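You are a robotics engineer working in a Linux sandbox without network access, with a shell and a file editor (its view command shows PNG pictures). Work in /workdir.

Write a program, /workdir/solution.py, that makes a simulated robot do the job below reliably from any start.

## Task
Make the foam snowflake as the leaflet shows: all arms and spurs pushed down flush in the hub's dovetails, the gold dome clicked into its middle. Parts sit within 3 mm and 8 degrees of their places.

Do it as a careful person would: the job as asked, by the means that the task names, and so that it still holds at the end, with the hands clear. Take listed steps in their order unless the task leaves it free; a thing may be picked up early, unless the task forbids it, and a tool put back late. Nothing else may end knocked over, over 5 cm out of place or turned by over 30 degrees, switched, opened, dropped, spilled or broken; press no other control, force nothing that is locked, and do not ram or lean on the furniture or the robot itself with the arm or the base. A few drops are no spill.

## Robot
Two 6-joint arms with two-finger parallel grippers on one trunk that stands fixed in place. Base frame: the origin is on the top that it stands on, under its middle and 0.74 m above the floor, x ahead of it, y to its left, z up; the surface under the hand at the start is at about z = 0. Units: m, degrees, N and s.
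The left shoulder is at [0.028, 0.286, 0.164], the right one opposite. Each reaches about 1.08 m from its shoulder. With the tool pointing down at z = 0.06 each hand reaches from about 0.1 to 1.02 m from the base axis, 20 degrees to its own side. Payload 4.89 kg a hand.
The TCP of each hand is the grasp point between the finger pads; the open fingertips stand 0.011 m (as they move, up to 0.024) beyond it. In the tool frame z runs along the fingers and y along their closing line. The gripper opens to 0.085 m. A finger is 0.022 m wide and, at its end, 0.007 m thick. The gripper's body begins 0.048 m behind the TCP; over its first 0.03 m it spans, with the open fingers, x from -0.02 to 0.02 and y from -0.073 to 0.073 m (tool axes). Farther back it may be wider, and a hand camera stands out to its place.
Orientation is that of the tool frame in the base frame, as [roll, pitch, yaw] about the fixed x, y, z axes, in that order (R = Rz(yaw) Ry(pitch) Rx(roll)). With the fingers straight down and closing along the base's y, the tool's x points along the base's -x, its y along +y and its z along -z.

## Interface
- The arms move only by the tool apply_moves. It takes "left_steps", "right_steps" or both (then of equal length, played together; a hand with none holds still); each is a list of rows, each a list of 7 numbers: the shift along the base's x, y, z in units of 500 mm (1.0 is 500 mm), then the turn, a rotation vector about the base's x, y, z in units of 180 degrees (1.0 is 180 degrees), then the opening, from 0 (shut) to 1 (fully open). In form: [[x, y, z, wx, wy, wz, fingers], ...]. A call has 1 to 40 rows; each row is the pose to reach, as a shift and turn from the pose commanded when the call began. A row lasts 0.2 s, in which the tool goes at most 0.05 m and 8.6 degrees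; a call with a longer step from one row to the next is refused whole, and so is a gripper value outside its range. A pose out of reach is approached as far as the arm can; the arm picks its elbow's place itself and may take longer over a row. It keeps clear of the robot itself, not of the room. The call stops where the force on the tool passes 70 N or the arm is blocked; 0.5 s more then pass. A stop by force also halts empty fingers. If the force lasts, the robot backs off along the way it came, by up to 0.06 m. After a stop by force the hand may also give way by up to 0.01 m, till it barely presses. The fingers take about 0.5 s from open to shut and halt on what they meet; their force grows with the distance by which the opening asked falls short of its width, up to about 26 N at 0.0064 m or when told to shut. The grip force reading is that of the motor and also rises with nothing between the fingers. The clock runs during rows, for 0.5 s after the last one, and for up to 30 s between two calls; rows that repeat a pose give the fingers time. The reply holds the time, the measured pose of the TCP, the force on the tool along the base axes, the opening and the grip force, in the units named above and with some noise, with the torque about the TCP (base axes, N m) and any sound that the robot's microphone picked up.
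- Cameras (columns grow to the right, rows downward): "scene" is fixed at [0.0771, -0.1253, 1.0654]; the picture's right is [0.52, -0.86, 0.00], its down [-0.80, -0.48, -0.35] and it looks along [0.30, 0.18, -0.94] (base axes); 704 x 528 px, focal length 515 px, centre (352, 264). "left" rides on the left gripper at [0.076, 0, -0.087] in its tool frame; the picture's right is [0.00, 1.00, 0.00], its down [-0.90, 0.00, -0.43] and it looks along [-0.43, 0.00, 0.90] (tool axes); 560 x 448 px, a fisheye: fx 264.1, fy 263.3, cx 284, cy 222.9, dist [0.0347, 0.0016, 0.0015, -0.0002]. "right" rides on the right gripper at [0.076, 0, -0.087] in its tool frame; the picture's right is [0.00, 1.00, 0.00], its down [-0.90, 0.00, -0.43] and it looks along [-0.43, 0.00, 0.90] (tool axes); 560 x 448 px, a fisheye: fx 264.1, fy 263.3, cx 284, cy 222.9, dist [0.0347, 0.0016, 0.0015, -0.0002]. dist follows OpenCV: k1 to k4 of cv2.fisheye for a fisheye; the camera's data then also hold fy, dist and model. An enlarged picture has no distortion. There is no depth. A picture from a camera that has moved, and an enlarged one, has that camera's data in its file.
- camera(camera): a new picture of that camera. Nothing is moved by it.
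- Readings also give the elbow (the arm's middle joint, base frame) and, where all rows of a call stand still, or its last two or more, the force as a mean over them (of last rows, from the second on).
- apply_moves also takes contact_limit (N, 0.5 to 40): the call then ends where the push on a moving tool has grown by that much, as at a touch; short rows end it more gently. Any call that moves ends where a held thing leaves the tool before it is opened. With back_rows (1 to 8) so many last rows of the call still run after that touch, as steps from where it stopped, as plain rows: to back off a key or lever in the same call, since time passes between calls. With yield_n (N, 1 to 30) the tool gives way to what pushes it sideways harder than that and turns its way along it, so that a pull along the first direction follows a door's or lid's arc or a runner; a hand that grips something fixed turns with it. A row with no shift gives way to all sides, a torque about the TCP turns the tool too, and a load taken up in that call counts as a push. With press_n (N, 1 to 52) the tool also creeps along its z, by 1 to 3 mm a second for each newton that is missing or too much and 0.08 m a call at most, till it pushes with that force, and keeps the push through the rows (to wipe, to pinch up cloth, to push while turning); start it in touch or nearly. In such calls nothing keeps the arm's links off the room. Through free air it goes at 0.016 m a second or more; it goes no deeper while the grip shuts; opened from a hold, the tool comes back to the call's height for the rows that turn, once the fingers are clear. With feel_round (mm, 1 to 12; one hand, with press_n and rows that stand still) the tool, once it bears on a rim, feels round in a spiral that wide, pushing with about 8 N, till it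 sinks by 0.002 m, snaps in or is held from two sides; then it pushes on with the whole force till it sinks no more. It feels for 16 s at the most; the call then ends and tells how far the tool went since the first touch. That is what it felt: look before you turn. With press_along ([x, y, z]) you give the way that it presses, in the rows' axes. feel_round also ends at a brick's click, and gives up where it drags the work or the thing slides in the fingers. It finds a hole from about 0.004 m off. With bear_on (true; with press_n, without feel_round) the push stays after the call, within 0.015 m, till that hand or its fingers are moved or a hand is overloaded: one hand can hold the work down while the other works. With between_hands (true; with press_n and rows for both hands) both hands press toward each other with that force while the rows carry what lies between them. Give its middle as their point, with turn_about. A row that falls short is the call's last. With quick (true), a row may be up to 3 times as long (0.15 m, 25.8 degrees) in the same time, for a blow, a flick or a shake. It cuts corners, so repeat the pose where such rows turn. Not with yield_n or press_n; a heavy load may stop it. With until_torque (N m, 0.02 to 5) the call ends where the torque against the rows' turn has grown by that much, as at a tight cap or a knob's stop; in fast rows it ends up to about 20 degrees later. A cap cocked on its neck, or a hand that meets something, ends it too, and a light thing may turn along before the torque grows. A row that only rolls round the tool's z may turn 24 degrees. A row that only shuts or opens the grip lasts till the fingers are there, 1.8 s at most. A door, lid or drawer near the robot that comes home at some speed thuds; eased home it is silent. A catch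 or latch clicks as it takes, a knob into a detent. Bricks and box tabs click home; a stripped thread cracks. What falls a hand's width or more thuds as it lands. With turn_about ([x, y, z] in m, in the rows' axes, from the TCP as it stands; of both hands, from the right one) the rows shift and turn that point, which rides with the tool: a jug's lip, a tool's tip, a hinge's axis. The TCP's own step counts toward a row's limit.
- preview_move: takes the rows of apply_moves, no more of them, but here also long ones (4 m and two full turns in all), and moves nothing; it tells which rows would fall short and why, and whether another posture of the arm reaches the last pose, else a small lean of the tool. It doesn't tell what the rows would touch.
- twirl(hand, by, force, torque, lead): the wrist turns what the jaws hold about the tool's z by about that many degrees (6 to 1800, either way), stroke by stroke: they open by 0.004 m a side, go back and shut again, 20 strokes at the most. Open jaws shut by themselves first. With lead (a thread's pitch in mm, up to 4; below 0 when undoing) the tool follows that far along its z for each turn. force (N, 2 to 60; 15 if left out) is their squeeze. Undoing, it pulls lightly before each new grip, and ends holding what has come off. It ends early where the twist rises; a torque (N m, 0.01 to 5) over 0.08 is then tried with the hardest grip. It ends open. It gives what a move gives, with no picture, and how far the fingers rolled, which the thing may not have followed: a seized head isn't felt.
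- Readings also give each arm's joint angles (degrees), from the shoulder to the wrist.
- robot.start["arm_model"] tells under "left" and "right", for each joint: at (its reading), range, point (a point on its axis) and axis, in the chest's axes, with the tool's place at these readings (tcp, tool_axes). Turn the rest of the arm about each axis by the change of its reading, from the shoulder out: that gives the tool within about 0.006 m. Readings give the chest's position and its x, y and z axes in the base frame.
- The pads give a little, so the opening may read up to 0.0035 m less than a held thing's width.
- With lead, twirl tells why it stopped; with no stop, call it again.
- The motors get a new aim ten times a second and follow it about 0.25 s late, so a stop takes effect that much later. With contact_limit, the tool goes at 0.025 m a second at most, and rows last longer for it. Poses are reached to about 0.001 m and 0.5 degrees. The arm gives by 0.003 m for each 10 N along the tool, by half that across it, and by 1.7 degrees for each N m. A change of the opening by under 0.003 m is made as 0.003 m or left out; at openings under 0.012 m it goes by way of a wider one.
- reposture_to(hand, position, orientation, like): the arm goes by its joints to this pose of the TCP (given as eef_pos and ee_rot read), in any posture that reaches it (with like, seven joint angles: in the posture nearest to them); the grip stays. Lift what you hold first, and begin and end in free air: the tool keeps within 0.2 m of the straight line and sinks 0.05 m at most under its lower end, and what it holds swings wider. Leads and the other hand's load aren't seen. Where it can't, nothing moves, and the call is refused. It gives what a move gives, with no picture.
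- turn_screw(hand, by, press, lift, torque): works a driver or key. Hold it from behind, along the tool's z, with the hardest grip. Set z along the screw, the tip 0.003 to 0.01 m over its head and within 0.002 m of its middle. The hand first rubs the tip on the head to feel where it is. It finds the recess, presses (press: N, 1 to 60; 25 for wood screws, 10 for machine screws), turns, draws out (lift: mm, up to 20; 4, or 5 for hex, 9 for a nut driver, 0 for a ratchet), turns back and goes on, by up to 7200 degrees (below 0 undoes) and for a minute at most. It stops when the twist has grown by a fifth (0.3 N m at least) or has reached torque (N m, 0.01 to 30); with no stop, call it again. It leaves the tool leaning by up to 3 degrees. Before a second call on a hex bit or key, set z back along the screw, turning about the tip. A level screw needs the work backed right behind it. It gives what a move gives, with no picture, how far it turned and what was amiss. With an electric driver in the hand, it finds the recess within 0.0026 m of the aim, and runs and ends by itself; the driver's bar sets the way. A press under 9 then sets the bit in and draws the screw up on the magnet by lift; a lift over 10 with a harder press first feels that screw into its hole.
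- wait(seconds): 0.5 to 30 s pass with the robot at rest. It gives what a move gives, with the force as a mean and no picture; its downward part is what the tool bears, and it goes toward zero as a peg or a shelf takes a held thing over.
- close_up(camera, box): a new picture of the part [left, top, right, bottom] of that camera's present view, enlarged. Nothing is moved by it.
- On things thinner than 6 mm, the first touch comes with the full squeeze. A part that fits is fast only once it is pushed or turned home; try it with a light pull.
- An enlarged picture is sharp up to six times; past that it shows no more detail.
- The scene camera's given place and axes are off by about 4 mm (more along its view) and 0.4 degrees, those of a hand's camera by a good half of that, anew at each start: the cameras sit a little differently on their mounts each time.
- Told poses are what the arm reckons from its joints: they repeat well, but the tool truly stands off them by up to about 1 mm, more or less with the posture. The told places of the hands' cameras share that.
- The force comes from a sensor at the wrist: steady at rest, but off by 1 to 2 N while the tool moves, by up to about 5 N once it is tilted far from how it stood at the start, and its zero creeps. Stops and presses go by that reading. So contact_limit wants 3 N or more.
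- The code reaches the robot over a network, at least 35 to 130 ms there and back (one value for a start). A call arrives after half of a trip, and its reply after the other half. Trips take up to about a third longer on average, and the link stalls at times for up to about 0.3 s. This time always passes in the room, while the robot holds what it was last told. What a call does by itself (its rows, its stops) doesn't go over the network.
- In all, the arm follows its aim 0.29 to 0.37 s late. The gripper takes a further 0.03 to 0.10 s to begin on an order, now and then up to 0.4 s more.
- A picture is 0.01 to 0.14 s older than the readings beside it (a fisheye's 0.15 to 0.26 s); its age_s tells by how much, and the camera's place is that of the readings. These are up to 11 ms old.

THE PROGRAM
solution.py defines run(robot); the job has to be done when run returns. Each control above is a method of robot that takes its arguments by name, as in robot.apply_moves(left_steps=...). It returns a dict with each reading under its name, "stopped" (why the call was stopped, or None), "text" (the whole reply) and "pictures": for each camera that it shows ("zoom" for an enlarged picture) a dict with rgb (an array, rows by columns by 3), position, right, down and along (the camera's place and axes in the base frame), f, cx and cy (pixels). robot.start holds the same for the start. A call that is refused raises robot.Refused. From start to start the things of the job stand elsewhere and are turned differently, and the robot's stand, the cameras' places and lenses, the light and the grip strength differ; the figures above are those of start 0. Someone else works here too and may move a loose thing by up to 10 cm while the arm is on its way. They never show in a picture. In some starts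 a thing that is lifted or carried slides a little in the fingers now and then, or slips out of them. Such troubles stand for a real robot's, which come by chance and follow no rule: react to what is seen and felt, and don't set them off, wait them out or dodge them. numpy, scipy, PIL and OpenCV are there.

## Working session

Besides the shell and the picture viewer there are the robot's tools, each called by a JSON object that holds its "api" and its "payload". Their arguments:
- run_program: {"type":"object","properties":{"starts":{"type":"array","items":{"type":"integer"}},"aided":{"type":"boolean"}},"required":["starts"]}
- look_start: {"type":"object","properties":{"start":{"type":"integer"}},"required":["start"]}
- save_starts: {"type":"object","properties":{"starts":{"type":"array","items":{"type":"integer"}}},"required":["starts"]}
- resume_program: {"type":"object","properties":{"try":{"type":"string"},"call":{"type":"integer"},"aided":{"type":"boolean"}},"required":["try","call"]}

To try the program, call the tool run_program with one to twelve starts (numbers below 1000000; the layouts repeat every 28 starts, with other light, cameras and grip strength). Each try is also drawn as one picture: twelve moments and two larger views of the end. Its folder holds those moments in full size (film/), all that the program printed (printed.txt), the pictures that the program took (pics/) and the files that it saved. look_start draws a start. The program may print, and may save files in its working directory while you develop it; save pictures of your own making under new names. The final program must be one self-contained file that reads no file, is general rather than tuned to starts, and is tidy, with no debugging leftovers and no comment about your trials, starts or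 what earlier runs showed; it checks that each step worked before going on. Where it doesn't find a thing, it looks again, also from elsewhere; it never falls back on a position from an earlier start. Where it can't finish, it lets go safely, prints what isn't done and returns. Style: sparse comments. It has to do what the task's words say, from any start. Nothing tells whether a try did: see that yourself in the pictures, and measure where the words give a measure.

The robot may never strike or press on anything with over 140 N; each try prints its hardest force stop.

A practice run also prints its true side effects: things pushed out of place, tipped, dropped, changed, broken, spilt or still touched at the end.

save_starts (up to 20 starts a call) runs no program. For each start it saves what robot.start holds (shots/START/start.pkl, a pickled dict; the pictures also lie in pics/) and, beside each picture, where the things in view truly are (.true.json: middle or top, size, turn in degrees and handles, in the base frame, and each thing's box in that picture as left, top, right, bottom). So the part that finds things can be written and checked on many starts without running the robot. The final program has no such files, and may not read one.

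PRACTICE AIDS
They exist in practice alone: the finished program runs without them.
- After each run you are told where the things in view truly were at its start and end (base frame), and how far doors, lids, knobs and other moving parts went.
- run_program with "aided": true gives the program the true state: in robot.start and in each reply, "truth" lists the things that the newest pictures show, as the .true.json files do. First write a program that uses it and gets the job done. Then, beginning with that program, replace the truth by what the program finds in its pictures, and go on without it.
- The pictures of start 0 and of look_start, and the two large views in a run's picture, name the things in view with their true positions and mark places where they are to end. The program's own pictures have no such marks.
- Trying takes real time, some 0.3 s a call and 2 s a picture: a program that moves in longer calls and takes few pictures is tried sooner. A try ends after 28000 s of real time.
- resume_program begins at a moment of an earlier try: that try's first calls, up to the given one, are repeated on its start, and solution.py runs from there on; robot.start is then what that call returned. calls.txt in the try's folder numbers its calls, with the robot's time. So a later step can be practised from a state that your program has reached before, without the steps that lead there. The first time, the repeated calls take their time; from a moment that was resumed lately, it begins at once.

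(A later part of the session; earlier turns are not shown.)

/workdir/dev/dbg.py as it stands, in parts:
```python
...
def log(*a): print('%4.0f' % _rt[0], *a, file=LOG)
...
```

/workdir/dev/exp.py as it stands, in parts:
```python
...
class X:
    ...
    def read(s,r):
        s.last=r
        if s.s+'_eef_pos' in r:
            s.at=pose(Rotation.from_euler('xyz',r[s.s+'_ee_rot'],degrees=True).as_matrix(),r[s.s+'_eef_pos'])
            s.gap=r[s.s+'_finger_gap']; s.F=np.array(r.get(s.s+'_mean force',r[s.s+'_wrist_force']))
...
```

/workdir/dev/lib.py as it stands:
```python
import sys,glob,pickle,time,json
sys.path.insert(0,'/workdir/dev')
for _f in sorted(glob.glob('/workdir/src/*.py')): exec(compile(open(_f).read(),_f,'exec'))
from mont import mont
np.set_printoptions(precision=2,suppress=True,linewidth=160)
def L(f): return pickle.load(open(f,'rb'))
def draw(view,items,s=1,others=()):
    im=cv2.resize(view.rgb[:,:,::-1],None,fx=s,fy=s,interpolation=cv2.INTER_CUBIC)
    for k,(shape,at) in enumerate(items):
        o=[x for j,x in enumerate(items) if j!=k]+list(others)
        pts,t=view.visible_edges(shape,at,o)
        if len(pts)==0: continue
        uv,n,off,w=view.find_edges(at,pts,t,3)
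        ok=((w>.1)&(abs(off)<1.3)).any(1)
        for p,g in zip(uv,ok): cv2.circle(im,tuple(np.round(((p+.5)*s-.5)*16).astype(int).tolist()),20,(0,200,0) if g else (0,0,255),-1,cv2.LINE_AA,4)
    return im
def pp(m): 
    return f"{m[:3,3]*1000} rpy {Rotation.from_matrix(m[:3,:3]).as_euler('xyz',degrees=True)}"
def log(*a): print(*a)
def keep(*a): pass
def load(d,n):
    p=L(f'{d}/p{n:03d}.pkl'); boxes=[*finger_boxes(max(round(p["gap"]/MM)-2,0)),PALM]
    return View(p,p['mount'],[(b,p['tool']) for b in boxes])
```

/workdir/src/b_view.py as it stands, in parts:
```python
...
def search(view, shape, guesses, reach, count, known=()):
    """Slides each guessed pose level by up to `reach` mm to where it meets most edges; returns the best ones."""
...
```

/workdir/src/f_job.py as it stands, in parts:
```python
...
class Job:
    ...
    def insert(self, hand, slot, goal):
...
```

```bash
cd /workdir && sed -n 225,256p runs/018_start31/log.txt | cut -c1-200; echo; sed -n 306,336p runs/018_start31/log.txt | cut -c1-200; echo ---42; sed -n 412,443p runs/018_start42/log.txt | cut -c1-200
```

```text
 222    mv r [373.3 207.6  39.8] err [ 0.24  0.17 -0.3  -0.1   0.1  -0.1 ] F [0.4 0.  0.7] gap 24.0 
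 223    mv r [373.4 207.6  74.9] err [ 0.14  0.17 -0.4  -0.2   0.   -0.1 ] F [0.2 0.  0.1] gap 24.0 
 225    mv r [373.4 207.6  75. ] err [ 0.14  0.17 -0.5  -0.2   0.   -0.1 ] F [0.5 0.3 0.2] gap 50.0 
 232    mv r [ 350.1 -600.1  340.2] err [-0.1 -0.1 -0.2 -0.1 -0.1 -0.2] F [ 0.3 -0.2  0.1] gap 50.0 
 232 PLAN left spur [376.3  207.43  22.  ] rpy [0. 0. 0.] slot 0 lean 0 roll 0 w 16 skew 0 
 236    mv l [381.4 207.6  99.4] err [-0.1   0.17  0.19 -0.2  -0.2   0.3 ] F [-0.3  0.2  0.4] gap 45.2 
 236    pic 56 l (560, 560)
 236    again spur [-1.15  0.56 -0.17] rpy [-0.43  0.09 -0.12] TRUE [376. 208.  22.] yaw 0 tilt 0 seen-true [-0.85 -0.03 -0.19] 1.00
 238    mv l [380.2 208.2  69.7] err [-0.13  0.24 -0.11 -0.2  -0.2   0.18] F [-0.3  0.3  0.8] gap 30.0 
 240    mv l [380.3 207.9  39.3] err [-0.23 -0.06  0.29 -0.2  -0.2   0.18] F [-0.5  0.2  0.4] gap 30.0 
 242    mv l [380.3 207.9  39.3] err [-0.23 -0.06  0.29 -0.2  -0.2   0.18] F [-0.6  0.2  0.6] gap 9.2 
 244    mv l [380.1 208.1  90.1] err [-0.03  0.14 -0.51 -0.2  -0.2   0.18] F [-0.6  0.  -0.1] gap 9.2 
 246    mv l [452.1 -19.7  88.2] err [-0.42 -0.18  0.31 -0.25 -0.1   0.14] F [-0.3  0.1  0.2] gap 9.2 
 247    mv l [451.7 -19.6  72.7] err [-0.1  -0.01 -0.19 -0.25 -0.2   0.14] F [-0.5  0.2  0.7] gap 9.2 
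 247    pic 57 l (560, 560)
 247    load [0.4  0.74 0.18] rpy [ 0.01  0.37 -0.07] TRUE [447. -19.  56.] yaw 0 tilt 0 seen-true [-0.22  0.15 -0.43] 0.68
 247    hub [376.61 -19.45  21.76] rpy [-0.47  0.02 -0.16] TRUE [377. -20.  22.] yaw -90 tilt 0 seen-true [-0.39  0.55 -0.24] 0.92
 249    mv l [450.7 -19.8  61. ] err [-0.19  0.25 -0.11  0.02  0.36  0.21] F [-0.7  0.3  0.4] gap 9.2 
 249    pic 58 l (560, 560)
 249    load [-0.21 -0.23  0.11] rpy [-0.07 -0.12 -0.01] TRUE [446. -20.  45.] yaw 0 tilt 0 seen-true [-0.41  0.57 -0.97] 0.80
 249    hub [376.43 -19.34  21.69] rpy [-0.47  0.05 -0.17] TRUE [377. -20.  22.] yaw -90 tilt 0 seen-true [-0.57  0.66 -0.31] 0.89
 249    error [ 0.06 -0.34  0.05 -0.07 -0.15 -0.  ]
 251    mv l [451.  -19.7  55.5] err [-0.5   0.08 -0.21  0.1   0.2   0.21] F [-0.4  0.   0.4] gap 9.2 
 254    mv l [450.6 -19.5  38.6] err [-0.12  0.41 -0.41  0.1   0.1   0.21] F [-0.7 -0.1  0.8] gap 9.2 
 254    pic 59 l (560, 560)
 254    load [19.25 -7.91  7.36] rpy [-0.49 13.55 -3.58] TRUE [446. -19.  22.] yaw 0 tilt 0 seen-true [18.43 -8.91  3.79] 0.73
 254    hub [376.3  -19.16  21.52] rpy [-0.46  0.08 -0.15] TRUE [377. -20.  22.] yaw -90 tilt 0 seen-true [-0.7   0.84 -0.48] 0.85
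 254    in [19.45 -7.71  7.38] rpy [-0.6  13.62 -3.83]
 254 SETBACK the spur has not gone into the hub
 256    mv l [450.2 -18.9  85.3] err [ 0.32  0.19 -0.3  -0.    0.1  -0.  ] F [-0.5  0.1  0.1] gap 9.2 
 259    mv l [350.6 214.5  80.1] err [ 0.33  0.19 -0.01 -0.08 -0.09  0.14] F [-0.8 -0.3  0. ] gap 9.2 
 262    mv l [359.5 214.6  44.3] err [ -3.34  -0.15 -12.68  -0.08  -0.09   0.14] F [-0.8  0.  -0.1] gap 9.2 stopped in row 12 (left hand): the force on the tool changed by as much as was asked; the 

 291    pic 78 r (560, 560)
 291 identify dome [ 519.4  -316.94   28.  ] 1.00 [ 520.56 -317.71   30.  ] rpy [0.   0.   0.01]TRUE [ 522. -316.   28.] yaw 177 tilt 0 seen-true [-1.44 -1.71 -0.  ]
 291 survey [2, 4, 8, 10] ['spur', 'spur', 'arm', 'arm', 'arm', 'arm', 'arm', 'arm', 'dome'] missing []
 297    mv r [ 349.6 -599.6  340.1] err [ 0.4  0.4 -0.1 -0.1  0.  -0.2] F [0.5 0.4 0.3] gap 0.0 
 297 PLAN left spur [359.32 212.34  22.  ] rpy [0.   0.   3.43] slot 0 lean 0 roll 0 w 16 skew 0 
 302    mv l [363.7 213.1 100.1] err [ 0.58  0.5  -0.51 -0.1  -0.1   0.03] F [-0.3  0.3  0.2] gap 45.2 
 302    pic 79 l (560, 560)
 302    again spur [ 0.94  2.29 -0.32] rpy [-0.43  0.12 -0.04] TRUE [361. 215.  22.] yaw 4 tilt 0 seen-true [-0.87 -0.33 -0.35] 0.98
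 303    mv l [365.1 215.6  70.1] err [-0.17  0.64 -0.51 -0.1   0.   -0.01] F [-0.3 -0.1  0.1] gap 30.0 
 306    mv l [365.  215.1  39.9] err [-0.04  0.15 -0.31 -0.1  -0.1  -0.01] F [-0.3  0.   0.6] gap 30.0 
 308    mv l [365.  215.1  40.1] err [-0.04  0.15 -0.51 -0.1   0.   -0.01] F [-0.4  0.1  1.1] gap 9.2 
 309    mv l [364.9 214.9  90.7] err [ 0.07 -0.05 -1.11 -0.1   0.   -0.01] F [-0.6 -0.3  0.1] gap 9.2 
 312    mv l [450.5 -20.5  90.6] err [-0.21  0.1  -0.09  0.2  -0.07 -0.35] F [-0.5  0.   0. ] gap 9.2 
 313    mv l [450.1 -20.3  74.6] err [ 0.2   0.41 -0.09  0.2  -0.07 -0.35] F [-0.3 -0.1  0.2] gap 9.2 
 313    pic 80 l (560, 560)
 313    load [ 0.01  0.66 -0.8 ] rpy [-0.43  0.11 -0.23] TRUE [446. -20.  57.] yaw 0 tilt 1 seen-true [-0.9   0.09 -1.34] 0.72
 313    hub [376.17 -19.43  21.57] rpy [-0.44  0.04 -0.16] TRUE [377. -20.  22.] yaw -90 tilt 0 seen-true [-0.83  0.57 -0.43] 0.90
 314    mv l [450.2 -20.3  61.9] err [ 0.44 -0.26 -0.07  0.09  0.17 -0.13] F [-0.7 -0.2  0. ] gap 9.2 
 314    pic 81 l (560, 560)
 314    load [ 0.56  0.02 -0.41] rpy [-0.15  0.01 -0.05] TRUE [446. -20.  44.] yaw 0 tilt 0 seen-true [-0.65  0.26 -0.81] 0.81
 314    hub [376.5  -19.28  21.81] rpy [-0.43  0.07 -0.16] TRUE [377. -20.  22.] yaw -90 tilt 0 seen-true [-0.5   0.72 -0.19] 0.90
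 314    error [-0.08 -0.13 -0.07 -0.16 -0.02 -0.05]
 317    mv l [451.  -20.2  56.8] err [-0.28 -0.21 -0.41  0.25  0.14 -0.08] F [-0.9  0.   0.1] gap 9.2 
 319    mv l [451.4 -20.   40.1] err [-0.71  0.12 -0.81  0.25  0.14 -0.08] F [-0.5 -0.1  1.4] gap 9.2 
 319    pic 82 l (560, 560)
 319    load [  9.16   0.41 -14.29] rpy [  0.21 -16.8   -0.31] TRUE [447. -20.  22.] yaw 0 tilt 0 seen-true [  7.82   0.77 -10.62] 0.70
 319    hub [376.57 -19.28  21.78] rpy [-0.44  0.06 -0.14] TRUE [377. -20.  22.] yaw -90 tilt 0 seen-true [-0.43  0.72 -0.22] 0.84
 319    in [  9.7    0.36 -14.04] rpy [ -0.03 -16.64  -0.18]
 319 SETBACK the spur has not gone into the hub
 321    mv l [451.3 -19.5  85.1] err [ 0.18  0.42 -0.1   0.    0.    0.  ] F [-0.7 -0.1 -0.4] gap 9.2 
 324    mv l [391.2 205.8  98.9] err [ 0.04 -0.38  0.14 -0.03 -0.08 -0.14] F [0.1 0.6 0.1] gap 9.2 
---42
 416    pic 90 r (560, 560)
 416    hub [376.66 -19.82  21.66] rpy [-0.17  0.17 -0.31] TRUE [377. -20.  22.] yaw -90 tilt 0 seen-true [-0.34  0.18 -0.34] 0.90
 416    seat 11 [-0.62  0.1   0.21] rpy [-0.1   0.26  0.07] TRUE [456. -66.  22.] yaw -30 tilt 0 seen-true [-0.3   0.13 -0.39] 0.93
 422    mv r [ 350.2 -599.4  340.5] err [-0.2  0.6 -0.5 -0.1  0.1  0.1] F [ 0.1 -0.6 -0.5] gap 50.2 
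 422 PLAN left arm [488.57 327.33  22.  ] rpy [ 0.    0.   82.88] slot 7 lean 0 roll 0 w 18 skew 0 
 428    mv l [486.6 311.7  99.6] err [-0.25  0.02 -0.03 -0.2  -0.1  -0.12] F [ 0.  -0.2  0.5] gap 45.2 
 428    pic 91 l (560, 560)
 428    again arm [-1.16 -2.02  0.  ] rpy [0.03 0.04 0.01] TRUE [492. 326.  22.] yaw 82 tilt 0 seen-true [-1.58 -0.07 -0.02] 0.95
 429    mv l [488.9 310.2  69.5] err [-0.21 -0.43  0.07 -0.2  -0.1  -0.1 ] F [ 0.5 -0.6  0.5] gap 31.4 
 431    mv l [488.8 310.1  39.1] err [-0.1  -0.35  0.47 -0.2  -0.1  -0.1 ] F [1.1 0.3 0.3] gap 31.4 
 433    mv l [488.8 310.1  39.1] err [-0.1  -0.35  0.47 -0.2  -0.1  -0.1 ] F [1.1 0.2 0.5] gap 10.6 
 434    mv l [488.5 309.9  89.5] err [ 0.13 -0.07  0.07 -0.2   0.   -0.1 ] F [0.6 0.3 0.8] gap 10.6 
 438    mv l [447.9 122.5  94.3] err [ 0.05  0.59  0.7  -0.05  0.08  0.  ] F [0.1 0.3 1.4] gap 10.6 
 442    mv l [310.7 -57.3  89. ] err [ 0.09 -0.03  0.03  0.17 -0.17  0.09] F [1.  0.4 0.6] gap 10.6 
 444    mv l [310.8 -57.2  73.3] err [ 0.29 -0.08 -0.27  0.07 -0.17 -0.01] F [0.1 0.1 0.5] gap 10.6 
 444    pic 92 l (560, 560)
 444    load [ 2.23  0.18 -3.8 ] rpy [-0.13  1.05  0.18] TRUE [296. -66.  56.] yaw -151 tilt 0 seen-true [-0.9 -0.5 -4.1] 0.85
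 444    hub [375.83 -19.4   21.71] rpy [0.24 0.07 0.22] TRUE [377. -20.  22.] yaw -90 tilt 0 seen-true [-1.17  0.6  -0.29] 0.90
 445    mv l [312.7 -56.3  64.4] err [ 0.54  0.22  0.42 -0.01  0.09 -0.16] F [-0.2  0.6  0.6] gap 10.6 
 445    pic 93 l (560, 560)
 445    load [ 0.06 -0.08  0.4 ] rpy [0.05 0.11 0.07] TRUE [298. -65.  48.] yaw -150 tilt 1 seen-true [-1.16 -0.79 -4.51] 0.84
 445    hub [375.93 -19.68  21.98] rpy [0.19 0.05 0.21] TRUE [377. -20.  22.] yaw -90 tilt 0 seen-true [-1.07  0.32 -0.02] 0.93
 445    error [ 0.13 -0.33 -0.16  0.    0.11  0.08]
 447    mv l [312.8 -56.2  59.3] err [ 0.47 -0.11  0.21 -0.01  0.2  -0.25] F [0.1 0.2 0.7] gap 10.6 
 449    mv l [312.7 -56.2  57.9] err [  0.07  -0.14 -15.48  -0.01   0.2   -0.25] F [-0.2  0.1  1.6] gap 10.6 stopped in row 4 (left hand): the force on the tool changed by as much as was asked; the c
 449    pic 94 l (560, 560)
 449    load [0.27 0.09 0.57] rpy [-0.07 -0.1   0.07] TRUE [298. -65.  41.] yaw -150 tilt 0 seen-true [-1.46 -1.03 -3.66] 0.88
 449    hub [375.89 -19.71  21.04] rpy [0.23 0.09 0.23] TRUE [377. -20.  22.] yaw -90 tilt 0 seen-true [-1.11  0.29 -0.96] 0.90
 449    in [-0.05 -0.19 16.11] rpy [-0.    0.12  0.29]
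 449 SETBACK the arm has not gone into the hub
 450    mv l [312.7 -56.2  83.8] err [-0.41 -0.05  1.2   0.    0.    0.  ] F [0.2 0.7 0.4] gap 10.6 
 453    mv l [ 315.8 -241.8   92.7] err [-0.36  0.73  0.12  0.15 -0.34 -0.03] F [0.3 0.1 0.9] gap 10.6 
```

```bash
cd /workdir && cat > dev/t14.py <<'E'
import sys,re,glob
import numpy as np
np.set_printoptions(precision=1,suppress=True,linewidth=200)
def nums(s): return [float(x) for x in re.findall(r'-?\d+\.?\d*(?:e-?\d+)?',s)]
for d in sys.argv[1:]:
    L=open(d+'/log.txt').read().splitlines(); kind=None; out=[]
    for i,l in enumerate(L):
        w=l.split()
        if len(w)<2: continue
        if w[1]=='PLAN': kind=w[3]; k=0
        if w[1]=='mv': gap=float(re.search(r'gap (\S+)',l).group(1))
        if w[1]=='load':
            v=nums(l.split('load')[1].split('TRUE')[0]); k+=1
            st=nums(l.split('seen-true')[1]) if 'seen-true' in l else [0,0,0,0]
            ch=np.array(v[:3]); across=ch[0]*.9+ch[2]*.44; along=ch[0]*.44-ch[2]*.9
            flag=abs(across)>1.2 or abs(along)>3 or abs(v[4])>2.5 or st[-1]<.6
            if flag: print(d[-8:],i+1,kind,k,'gap',gap,'across %.1f along %.1f pitch %.1f'%(across,along,v[4]),'seen-true',np.array(st[:3]),'q',st[-1])
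E
python dev/t14.py runs/017* runs/018*; sed -n 515,542p runs/018_start55/log.txt | cut -c1-260
```

```text
7_start2 103 spur 1 gap 9.5 across -1.3 along 1.9 pitch -1.8 seen-true [ 0.2  0.2 -0. ] q 0.69
7_start2 199 spur 2 gap 9.5 across -0.4 along -4.0 pitch -0.0 seen-true [-1.2 -2.8  3. ] q 0.63
7_start2 204 spur 3 gap 9.5 across 0.7 along 3.7 pitch -0.0 seen-true [ 0.3 -0.9  0.1] q 0.89
7_start2 405 arm 1 gap 10.5 across -4.7 along 1.5 pitch -1.7 seen-true [0.9 0.4 1.5] q 0.75
7_start2 537 arm 1 gap 10.5 across 1.3 along 0.5 pitch 0.3 seen-true [-0.3 -0.4  0. ] q 0.94
7_start9 276 spur 3 gap 9.7 across -1.3 along -0.7 pitch -2.3 seen-true [-1.1  0.3  0.8] q 0.83
7_start9 367 arm 3 gap 10.4 across 1.2 along -0.8 pitch -11.2 seen-true [-0.3 -1.3 10.9] q 0.77
7_start9 461 arm 1 gap 10.4 across 1.1 along -3.2 pitch -0.4 seen-true [1.  0.7 3.2] q 0.84
7_start9 505 arm 1 gap 10.4 across 0.5 along -3.7 pitch -0.2 seen-true [-2.3 -0.8  3.4] q 0.74
7_start9 515 arm 3 gap 10.8 across -0.1 along 3.3 pitch 0.8 seen-true [-0.5 -0.4  0. ] q 0.67
7_start9 549 arm 1 gap 10.4 across 0.5 along -3.2 pitch -0.3 seen-true [-0.3 -2.2  2.9] q 0.78
7_start9 593 arm 1 gap 10.4 across -0.3 along -3.7 pitch -0.6 seen-true [-1.9  0.7  3. ] q 0.78
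_start28 107 spur 3 gap 9.3 across 0.2 along 0.6 pitch -0.7 seen-true [ 1.5 -0.4 -0.8] q 0.58
_start28 188 spur 1 gap 9.3 across -1.4 along -0.4 pitch -0.9 seen-true [-0.5 -0.2 -1.2] q 0.82
_start28 366 arm 1 gap 9.9 across 1.4 along 0.9 pitch 0.2 seen-true [-0.3 -0.5 -1.1] q 0.96
_start29 161 spur 3 gap 9.7 across -0.9 along -0.9 pitch -1.4 seen-true [-1.7 -0.5  0.3] q 0.53
_start31 250 spur 3 gap 9.2 across 20.6 along 1.8 pitch 13.6 seen-true [18.4 -8.9  3.8] q 0.73
_start31 331 spur 3 gap 9.2 across 2.0 along 16.9 pitch -16.8 seen-true [  7.8   0.8 -10.6] q 0.7
_start31 412 spur 3 gap 9.2 across -0.7 along -1.2 pitch -0.3 seen-true [-1.6  0.7  0.4] q 0.58
_start31 686 arm 3 gap 10.0 across 0.6 along -0.5 pitch -3.6 seen-true [-0.7  1.2  1.4] q 0.67
_start42 299 spur 1 gap 9.6 across 1.4 along 1.1 pitch 0.6 seen-true [-0.7  1.  -1.1] q 0.68
_start42 309 spur 3 gap 9.6 across -0.4 along -0.5 pitch -0.8 seen-true [-1.   0.9 -0.3] q 0.59
_start42 331 arm 1 gap 10.6 across 0.2 along 3.3 pitch 1.1 seen-true [-0.6 -0.2 -3.8] q 0.85
_start42 335 arm 2 gap 10.6 across 0.2 along 3.7 pitch 0.0 seen-true [-1.2  0.1 -4.5] q 0.86
_start42 366 arm 1 gap 10.6 across 0.2 along 3.9 pitch 1.0 seen-true [-0.2  1.4 -4.4] q 0.85
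_start42 396 arm 1 gap 10.6 across 0.4 along 3.8 pitch 1.4 seen-true [ 0.7 -0.3 -4.8] q 0.8
_start42 428 arm 1 gap 10.6 across 0.3 along 4.4 pitch 1.1 seen-true [-0.9 -0.5 -4.1] q 0.85
_start42 508 arm 1 gap 10.6 across 0.8 along 4.0 pitch 0.9 seen-true [ 0.3  0.8 -4.1] q 0.76
_start42 518 arm 3 gap 10.6 across 0.7 along 0.3 pitch -2.7 seen-true [ 1.8  1.3 -2.8] q 0.79
_start42 552 arm 1 gap 10.6 across 0.5 along 4.1 pitch 1.5 seen-true [-0.8 -0.7 -4.4] q 0.84
_start42 562 arm 3 gap 10.6 across 0.5 along -0.0 pitch -2.6 seen-true [-1.3 -1.6 -2.5] q 0.82
_start42 596 arm 1 gap 10.6 across 0.8 along 4.1 pitch 1.2 seen-true [-0.5 -1.4 -3.8] q 0.71
_start42 606 arm 3 gap 10.6 across 0.9 along 0.4 pitch -2.7 seen-true [-0.2 -2.1 -2.8] q 0.84
_start44 195 spur 3 gap 9.6 across -0.1 along 0.2 pitch -0.5 seen-true [-0.1 -0.2 -0.8] q 0.58
_start46 141 spur 3 gap 9.1 across 0.3 along 0.3 pitch 0.3 seen-true [ 0.4 -0.1 -0.8] q 0.51
_start46 308 spur 1 gap 9.7 across -2.5 along -1.0 pitch -2.4 seen-true [-0.2 -0.7 -1.1] q 0.78
_start49 216 spur 1 gap 9.2 across -3.6 along 5.2 pitch -13.5 seen-true [-0.1 -0.7 -0.4] q 0.72
_start49 271 spur 1 gap 9.6 across -1.9 along -0.7 pitch -3.7 seen-true [-0.2  0.2 -1.2] q 0.87
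_start49 353 arm 1 gap 10.0 across 1.5 along 0.3 pitch 0.7 seen-true [-1.   0.9  0.4] q 0.89
_start49 384 arm 1 gap 10.0 across -3.5 along -3.6 pitch 0.2 seen-true [-1.9 -0.   1.4] q 0.78
_start55 237 spur 3 gap 9.2 across 0.6 along 1.4 pitch 0.1 seen-true [ 0.9  0.8 -1.2] q 0.49
_start55 481 arm 1 gap 10.1 across 0.2 along 3.1 pitch 0.8 seen-true [ 0.1  2.  -3.3] q 0.9
_start55 491 arm 3 gap 10.1 across 0.6 along 3.0 pitch -1.8 seen-true [-0.3  2.7 -1.5] q 0.84
_start55 511 arm 1 gap 9.7 across -3.5 along -2.2 pitch -0.6 seen-true [-0.8  0.7  1.2] q 0.84
 515    load [-0.2   0.3   0.32] rpy [ 0.12  0.07 -0.96] TRUE [457. 127.  42.] yaw 30 tilt 0 seen-true [ 0.26 -0.24  1.77] 0.85
 515    hub [377.73  80.69  21.88] rpy [ 0.08 -0.01  0.17] TRUE [377.  80.  22.] yaw -90 tilt 0 seen-true [ 0.73  0.69 -0.12] 0.88
 515    error [ 0.05  0.24 -0.02  0.1   0.08 -0.98]
 517    mv l [446.8 120.5  54.9] err [ 0.21  0.04  0.05  0.07  0.16 -0.2 ] F [-0.3  0.5  0. ] gap 9.7 
 520    mv l [446.9 120.5  40.1] err [ 0.16 -0.04 -2.25  0.07 -0.14 -0.29] F [-1.6  0.9  5.4] gap 9.7 
 520    pic 114 l (560, 560)
 520    load [-0.3   0.05  0.16] rpy [ 0.07 -0.26  0.11] TRUE [458. 127.  22.] yaw 31 tilt 0 seen-true [-1.07 -0.1   1.96] 0.79
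 520    hub [377.81  80.88  21.81] rpy [0.08 0.   0.13] TRUE [377.  80.  22.] yaw -90 tilt 0 seen-true [ 0.81  0.88 -0.19] 0.89
 520    in [-0.45 -0.2   1.59] rpy [-0.01 -0.41  0.46]
 522    mv l [446.9 120.4  40.1] err [ 0.21 -0.12 -2.25  0.07 -0.04 -0.19] F [-0.5  0.8  0.3] gap 25.6 
 524    mv l [446.8 120.5  72.6] err [ 0.49 -0.12  0.25  0.07 -0.14 -0.19] F [-0.4  0.2 -0.3] gap 25.6 
 525    mv l [446.8 120.5  72.6] err [ 0.49 -0.12  0.25  0.07 -0.14 -0.19] F [-0.5  0.3 -0.5] gap 50.4 
 525    pic 115 l (560, 560)
 525    hub [377.9   80.72  21.85] rpy [0.02 0.03 0.17] TRUE [377.  80.  22.] yaw -90 tilt 0 seen-true [ 0.9   0.72 -0.15] 0.90
 525    seat 1 [ 0.26 -0.    0.4 ] rpy [0.14 0.25 0.57] TRUE [457. 127.  22.] yaw 31 tilt 0 seen-true [0.57 0.44 0.07] 0.94
 525 PLAN left arm [451.43 382.25  22.  ] rpy [ 0.    0.   93.14] slot 7 lean 0 roll 0 w 18 skew 0 
 529    mv l [452.6 365.7  99.7] err [ 0.59 -0.26 -0.13  0.2   0.2  -0.26] F [-0.4 -0.3 -0.1] gap 45.6 
 529    pic 116 l (560, 560)
 529    again arm [-0.79 -0.39 -0.13] rpy [0.1  0.15 0.01] TRUE [452. 381.  22.] yaw 93 tilt 0 seen-true [-0.15  0.48 -0.23] 0.95
 530    mv l [452.6 364.8  69.1] err [ 0.57  0.17  0.47  0.1   0.2  -0.24] F [-0.7  0.5  0.3] gap 31.5 
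 532    mv l [452.9 364.9  39.1] err [ 0.49 -0.13  0.47  0.2   0.2  -0.24] F [-0.7  0.5  0.3] gap 31.5 
 534    mv l [452.9 364.9  39.3] err [ 0.49 -0.13  0.27  0.2   0.2  -0.24] F [-0.6  0.3  0.2] gap 10.1 
 535    mv l [452.7 364.8  89.7] err [ 0.57  0.07 -0.13  0.2   0.2  -0.24] F [-0.6  0.5 -0.7] gap 10.1 
 538    mv l [440.4 253.5  94.6] err [ 10.61  61.62   0.35  -0.13   0.23 -43.31] F [-0.5  0.7 -0.3] gap 0.0 stopped in row 12 (left hand): the held thing left the tool; the commanded pose is now the
 538 SETBACK stopped in row 12 (left hand): the held thing left the tool; the commanded pose is now the measured one
 539    mv l [440.3 253.8  96.7] err [ 0.02  0.32 -0.1   0.1   0.   -0.1 ] F [-0.6  0.4 -0.7] gap 0.0 
 542    mv l [427.7  80.5 249.9] err [ 0.2  -0.22  0.1  -0.    0.1   0.1 ] F [-0.2  0.8 -0.1] gap 85.3 
 542    pic 117 l (448, 560)
```

```bash
cd /workdir && cat dev/t8.py dev/mont.py; python - <<'E'
import sys; sys.path.insert(0,'dev')
from lib import *
ims=[load('runs/018_start31',n).rgb[:,:,::-1] for n in (57,58,59,82)]+[load('runs/018_start42',n).rgb[:,:,::-1] for n in (92,93)]
ims=[cv2.resize(i,(480,480)) for i in ims]
cv2.imwrite('/tmp/m.png',np.vstack([np.hstack(ims[:3]),np.hstack(ims[3:])]))
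E
```

```text
from lib import *
d=sys.argv[1]; ims=[]
kind=sys.argv[2]
for n in map(int,sys.argv[3:]):
    v=load(d,n); p=v.pic
    g=fitting_grasps(kind)[0]; guess=p['tool']@inv(g.tool)
    S=SHAPES[kind] if kind=='dome' else SHAPES[kind].squashed(p['gap']/g.width)
    at,q=fit(v,S,guess,(3,*FINE),(guess,spread([4,1,4],[.7,4,.7]))); print(n,pp(inv(guess)@at),q)
    cv2.imwrite(f'/tmp/i{n}.png',draw(v,[(S,at)],2)); ims.append(f'/tmp/i{n}.png')
import subprocess; subprocess.run(['python','dev/mont.py','/tmp/m.png','3','700','800',*ims])
import sys,cv2,numpy as np
def mont(files,out,cols=3,w=640,h=500):
    ims=[]
    for f in files:
        im=cv2.imread(f) if isinstance(f,str) else f
        s=min(w/im.shape[1],h/im.shape[0]); im=cv2.resize(im,None,fx=s,fy=s,interpolation=cv2.INTER_AREA if s<1 else cv2.INTER_CUBIC)
        c=np.zeros((h,w,3),np.uint8); c[:im.shape[0],:im.shape[1]]=im[:h,:w]
        if isinstance(f,str): cv2.putText(c,f.split('/')[-1][:-4],(4,16),0,.55,(0,255,255),1,cv2.LINE_AA)
        ims.append(c)
    while len(ims)%cols: ims.append(np.zeros_like(ims[0]))
    cv2.imwrite(out,np.vstack([np.hstack(ims[i:i+cols]) for i in range(0,len(ims),cols)]))
if __name__=='__main__':
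    mont(sys.argv[5:],sys.argv[1],int(sys.argv[2]),int(sys.argv[3]),int(sys.argv[4]))
```

View /tmp/m.png

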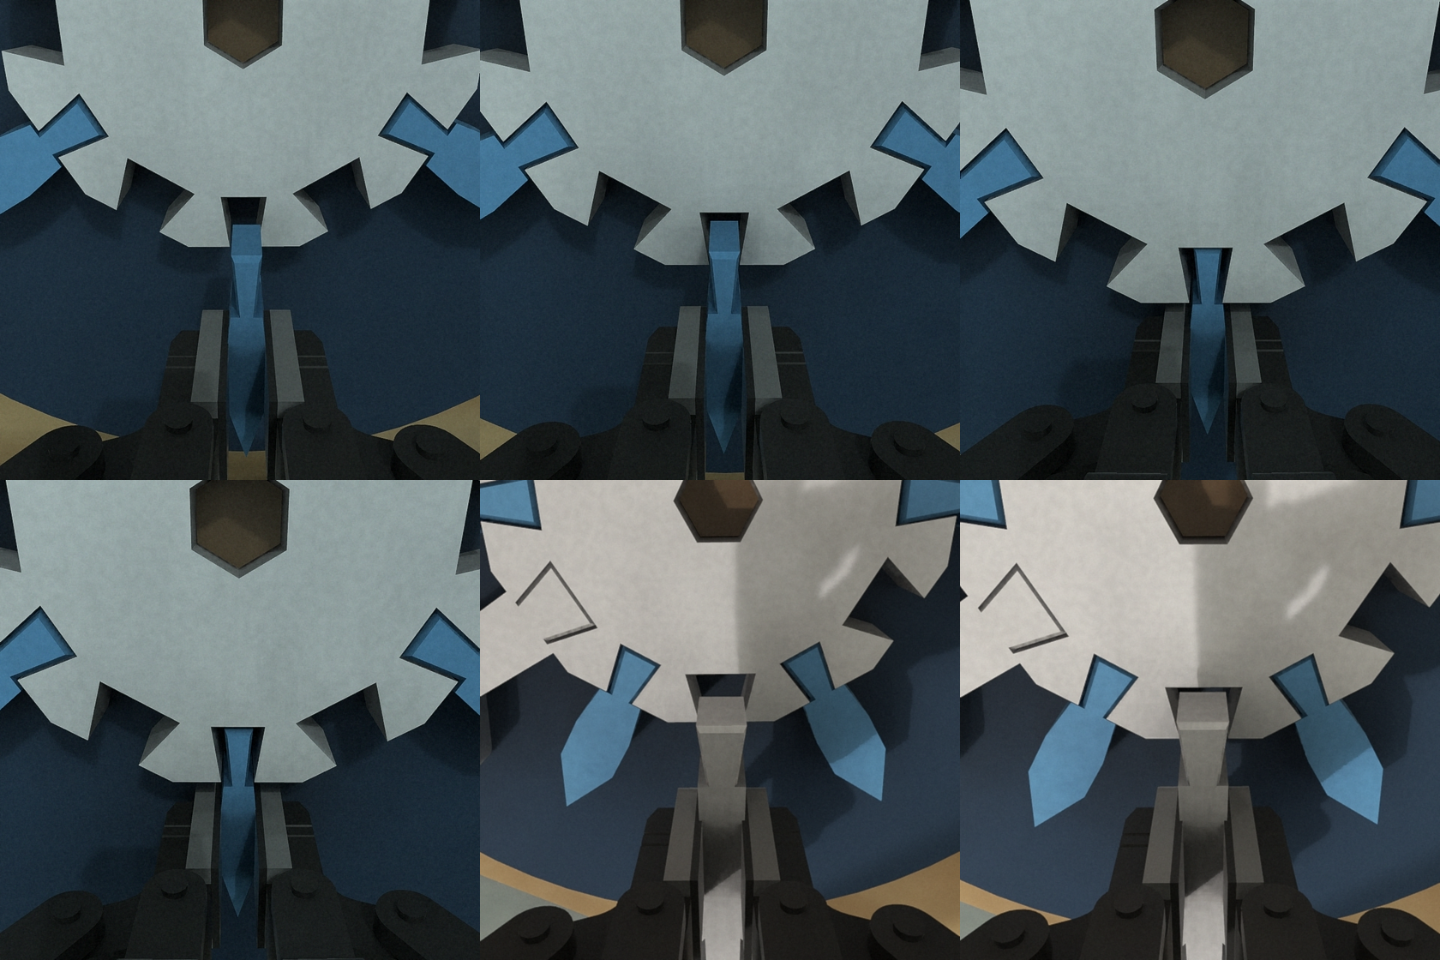

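```bash
cd /workdir && sed -n 490,502p runs/018_start29/log.txt | cut -c1-240; python dev/sum.py runs/018_start46 runs/018_start28; grep -n "PLAN" runs/018_start46/log.txt runs/018_start28/log.txt | grep None | cut -c1-260
```

```text
 494    mv l [442.3  41.4  74.4] err [-0.13 -0.14 -0.45  0.07  0.19  0.16] F [ 0.3 -0.5 -1.2] gap 50.4 
 494    pic 104 l (560, 560)
 494    hub [376.8   79.36  21.61] rpy [ 0.05 -0.12 -0.08] TRUE [377.  80.  22.] yaw -90 tilt 0 seen-true [-0.2  -0.64 -0.39] 0.88
 494    seat 11 [-0.24 -0.15  0.41] rpy [-0.15  0.03 -0.19] TRUE [457.  33.  22.] yaw -30 tilt 0 seen-true [-0.84  0.08  0.12] 0.93
 494 PLAN left arm [212.6  429.65  20.89] rpy [-24.08   0.28  90.25] slot None lean 43 roll 0 w 18 skew 0 [329.74 410.94  22.  ] rpy [  0.   0. 150.]
 499    mv l [220.8 346.8  88.4] err [ 0.54  0.04 -0.25  0.07  0.07 -0.2 ] F [ 0.4  0.  -0.3] gap 45.2 
 499    pic 105 l (560, 560)
 499    again arm [ 1.4   0.21 -0.74] rpy [-0.01 -0.12 -0.12] TRUE [213. 431.  20.] yaw 90 tilt 24 seen-true [-0.26  0.04  0.22] 0.94
 500    mv l [216.8 368.4  65.8] err [ 0.74 -0.23 -0.19  0.17 -0.07 -0.21] F [ 0.3  0.1 -0.4] gap 31.2 
 502    mv l [214.5 382.8  50.9] err [ 1.    0.16 -9.35  0.17  0.03 -0.2 ] F [-0.1  0.6  0.1] gap 31.6 stopped in row 7 (left hand): the force on the tool changed by as much as was asked; the c
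 502 SETBACK the fingers met something on their way down
 504    mv l [218.7 359.   75. ] err [-0.89 -0.43 -0.02 -0.   -0.1  -0.02] F [ 0.4  0.5 -0.6] gap 31.2 
 508    mv l [427.3  78.9 250. ] err [-0.5  -0.46  0.   -0.1   0.3   0.3 ] F [-0.1 -0.1 -0.3] gap 85.3 
018_start46 t 761 Fmax 7 load 0.51/0.86 hub 0.81/0.89 again 0.30/0.97
   rS2 rS0 lS10 lS6 
   !!178 line 189: the spur is not between the fingers
   rS4 lS>F * lS> lS8 lS>F lS6 rA5 rA1 lA7 lA> lA> * lA3 lA> * lA11 rA> rA> rA9 rA9 rD12 * ~snap
018_start28 t 616 Fmax 3 load 0.58/0.84 hub 0.82/0.89 again 0.05/0.96
   rS0 rS2 rS10 lS4 lS6 lS> lS> lS8 rA5 * rA3 lA7 lA> lA9 lA> lA1 rA> rA11 rD12 * ~snap
runs/018_start46/log.txt:328: 270 PLAN left spur [198.96  31.62   8.  ] rpy [ 90.     0.   113.83] slot None lean 24 roll 90 w 20 skew 0 [243.44 170.92  20.  ] rpy [90.  0.  0.]
runs/018_start46/log.txt:342: 304 PLAN left spur [ 91.44 179.35  10.  ] rpy [  0.     0.   150.67] slot None lean 12 roll 0 w 16 skew 0 [304.85 244.66  22.  ] rpy [ 0.  0. 30.]
runs/018_start46/log.txt:386: 364 PLAN left spur [256.44 170.92  20.  ] rpy [90.  0.  0.] slot None lean 25 roll 22 w 54 skew 0 [302.77 199.82  27.13] rpy [ 22.   0. 120.]
runs/018_start46/log.txt:523: 526 PLAN left arm [183.58 244.38  17.52] rpy [   4.21    7.7  -148.99] slot None lean 17 roll 0 w 18 skew 0 [238.19 199.74  22.  ] rpy [ 0.  0. 60.]
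runs/018_start46/log.txt:527: 532 PLAN left arm [183.46 244.77  16.59] rpy [   4.63    7.74 -148.84] slot None lean 16 roll 0 w 18 skew 0 [238.19 199.74  22.  ] rpy [ 0.  0. 60.]
runs/018_start46/log.txt:571: 586 PLAN left arm [253.76 345.3   22.  ] rpy [   0.      0.   -173.17] slot None lean 12 roll 0 w 18 skew 0 [293.86 279.82  22.  ] rpy [  0.   0. 120.]
runs/018_start46/log.txt:616: 653 PLAN right arm [ 260.77 -305.66   22.  ] rpy [ 0.    0.   93.61] slot None lean 12 roll 0 w 18 skew 0 [ 316.42 -340.09   22.  ] rpy [  0.   0. 120.]
runs/018_start46/log.txt:620: 657 PLAN right arm [ 259.09 -306.27   22.  ] rpy [ 0.   0.  93.6] slot None lean 24 roll 0 w 18 skew 0 [ 316.34 -320.09   22.  ] rpy [  0.   0. 120.]
runs/018_start28/log.txt:238: 220 PLAN left spur [186.35 315.5   26.97] rpy [  2.06   0.89 -30.15] slot None lean 13 roll 0 w 16 skew 0 [285.07 245.38  22.  ] rpy [ 0.  0. 30.]
runs/018_start28/log.txt:247: 234 PLAN left spur [185.73 329.18  10.  ] rpy [  0.     0.   -29.85] slot None lean 24 roll 0 w 16 skew 0 [283.33 251.88  22.  ] rpy [0. 0. 0.]
runs/018_start28/log.txt:385: 399 PLAN left arm [210.29 160.76  19.33] rpy [-23.89  -3.    83.  ] slot None lean 24 roll 0 w 18 skew 0 [256.3  247.91  22.  ] rpy [  0.   0. -90.]
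runs/018_start28/log.txt:430: 459 PLAN left arm [283.4  364.86  22.  ] rpy [   0.      0.   -161.62] slot None lean 0 roll 0 w 18 skew 0 [296.38 295.88  22.  ] rpy [ 0.  0. 90.]
runs/018_start28/log.txt:475: 523 PLAN right arm [ 263.57 -295.84   22.  ] rpy [0.  0.  2.7] slot None lean 12 roll 0 w 18 skew 0 [ 257.99 -236.93   22.  ] rpy [  0.   0. -60.]
```

```bash
cd /workdir && python - <<'E'
import re,glob,numpy as np
def nums(s): return [float(x) for x in re.findall(r'-?\d+\.?\d*(?:e-?\d+)?',s)]
R={}
for d in sorted(glob.glob('runs/01[78]*')):
    L=open(d+'/log.txt').read().splitlines()
    for i,l in enumerate(L):
        w=l.split()
        if len(w)<2: continue
        if w[1]=='PLAN': kind=w[3]
        if w[1]=='mv': F=nums(re.search(r'F \[(.*?)\]',l).group(1))
        if w[1]=='error' and 'mv' in L[i+1] and 'mv' in L[i+2]:
            f1=nums(re.search(r'F \[(.*?)\]',L[i+1]).group(1)); f2=nums(re.search(r'F \[(.*?)\]',L[i+2]).group(1))
            R.setdefault(kind,[]).append((f1[2]-F[2],f2[2]-F[2],nums(re.search(r'err \[(.*?)\]',L[i+2]).group(1))[2]))
np.set_printoptions(precision=1,suppress=True,linewidth=200)
for k,v in R.items():
    v=np.array(v); print(k,len(v)); print(np.percentile(v,[0,10,50,90,97,100],axis=0).T)
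E
```

```text
spur 68
[[-1.  -0.4  0.1  0.5  0.6  0.8]
 [-0.5  0.   1.1  2.4  3.   5.6]
 [-1.9 -0.9 -0.4  0.   0.3  0.4]]
arm 68
[[ -0.8  -0.4   0.    0.5   0.8   1.1]
 [ -0.5  -0.    1.6   3.4   5.1   6.9]
 [-15.5  -2.6  -0.6  -0.2  -0.    0.1]]
dome 11
[[-0.7 -0.3  0.   0.3  0.4  0.5]
 [ 0.4  1.5  2.3  3.6  3.8  3.9]
 [-1.4 -1.3 -0.7 -0.3 -0.1 -0.1]]
```

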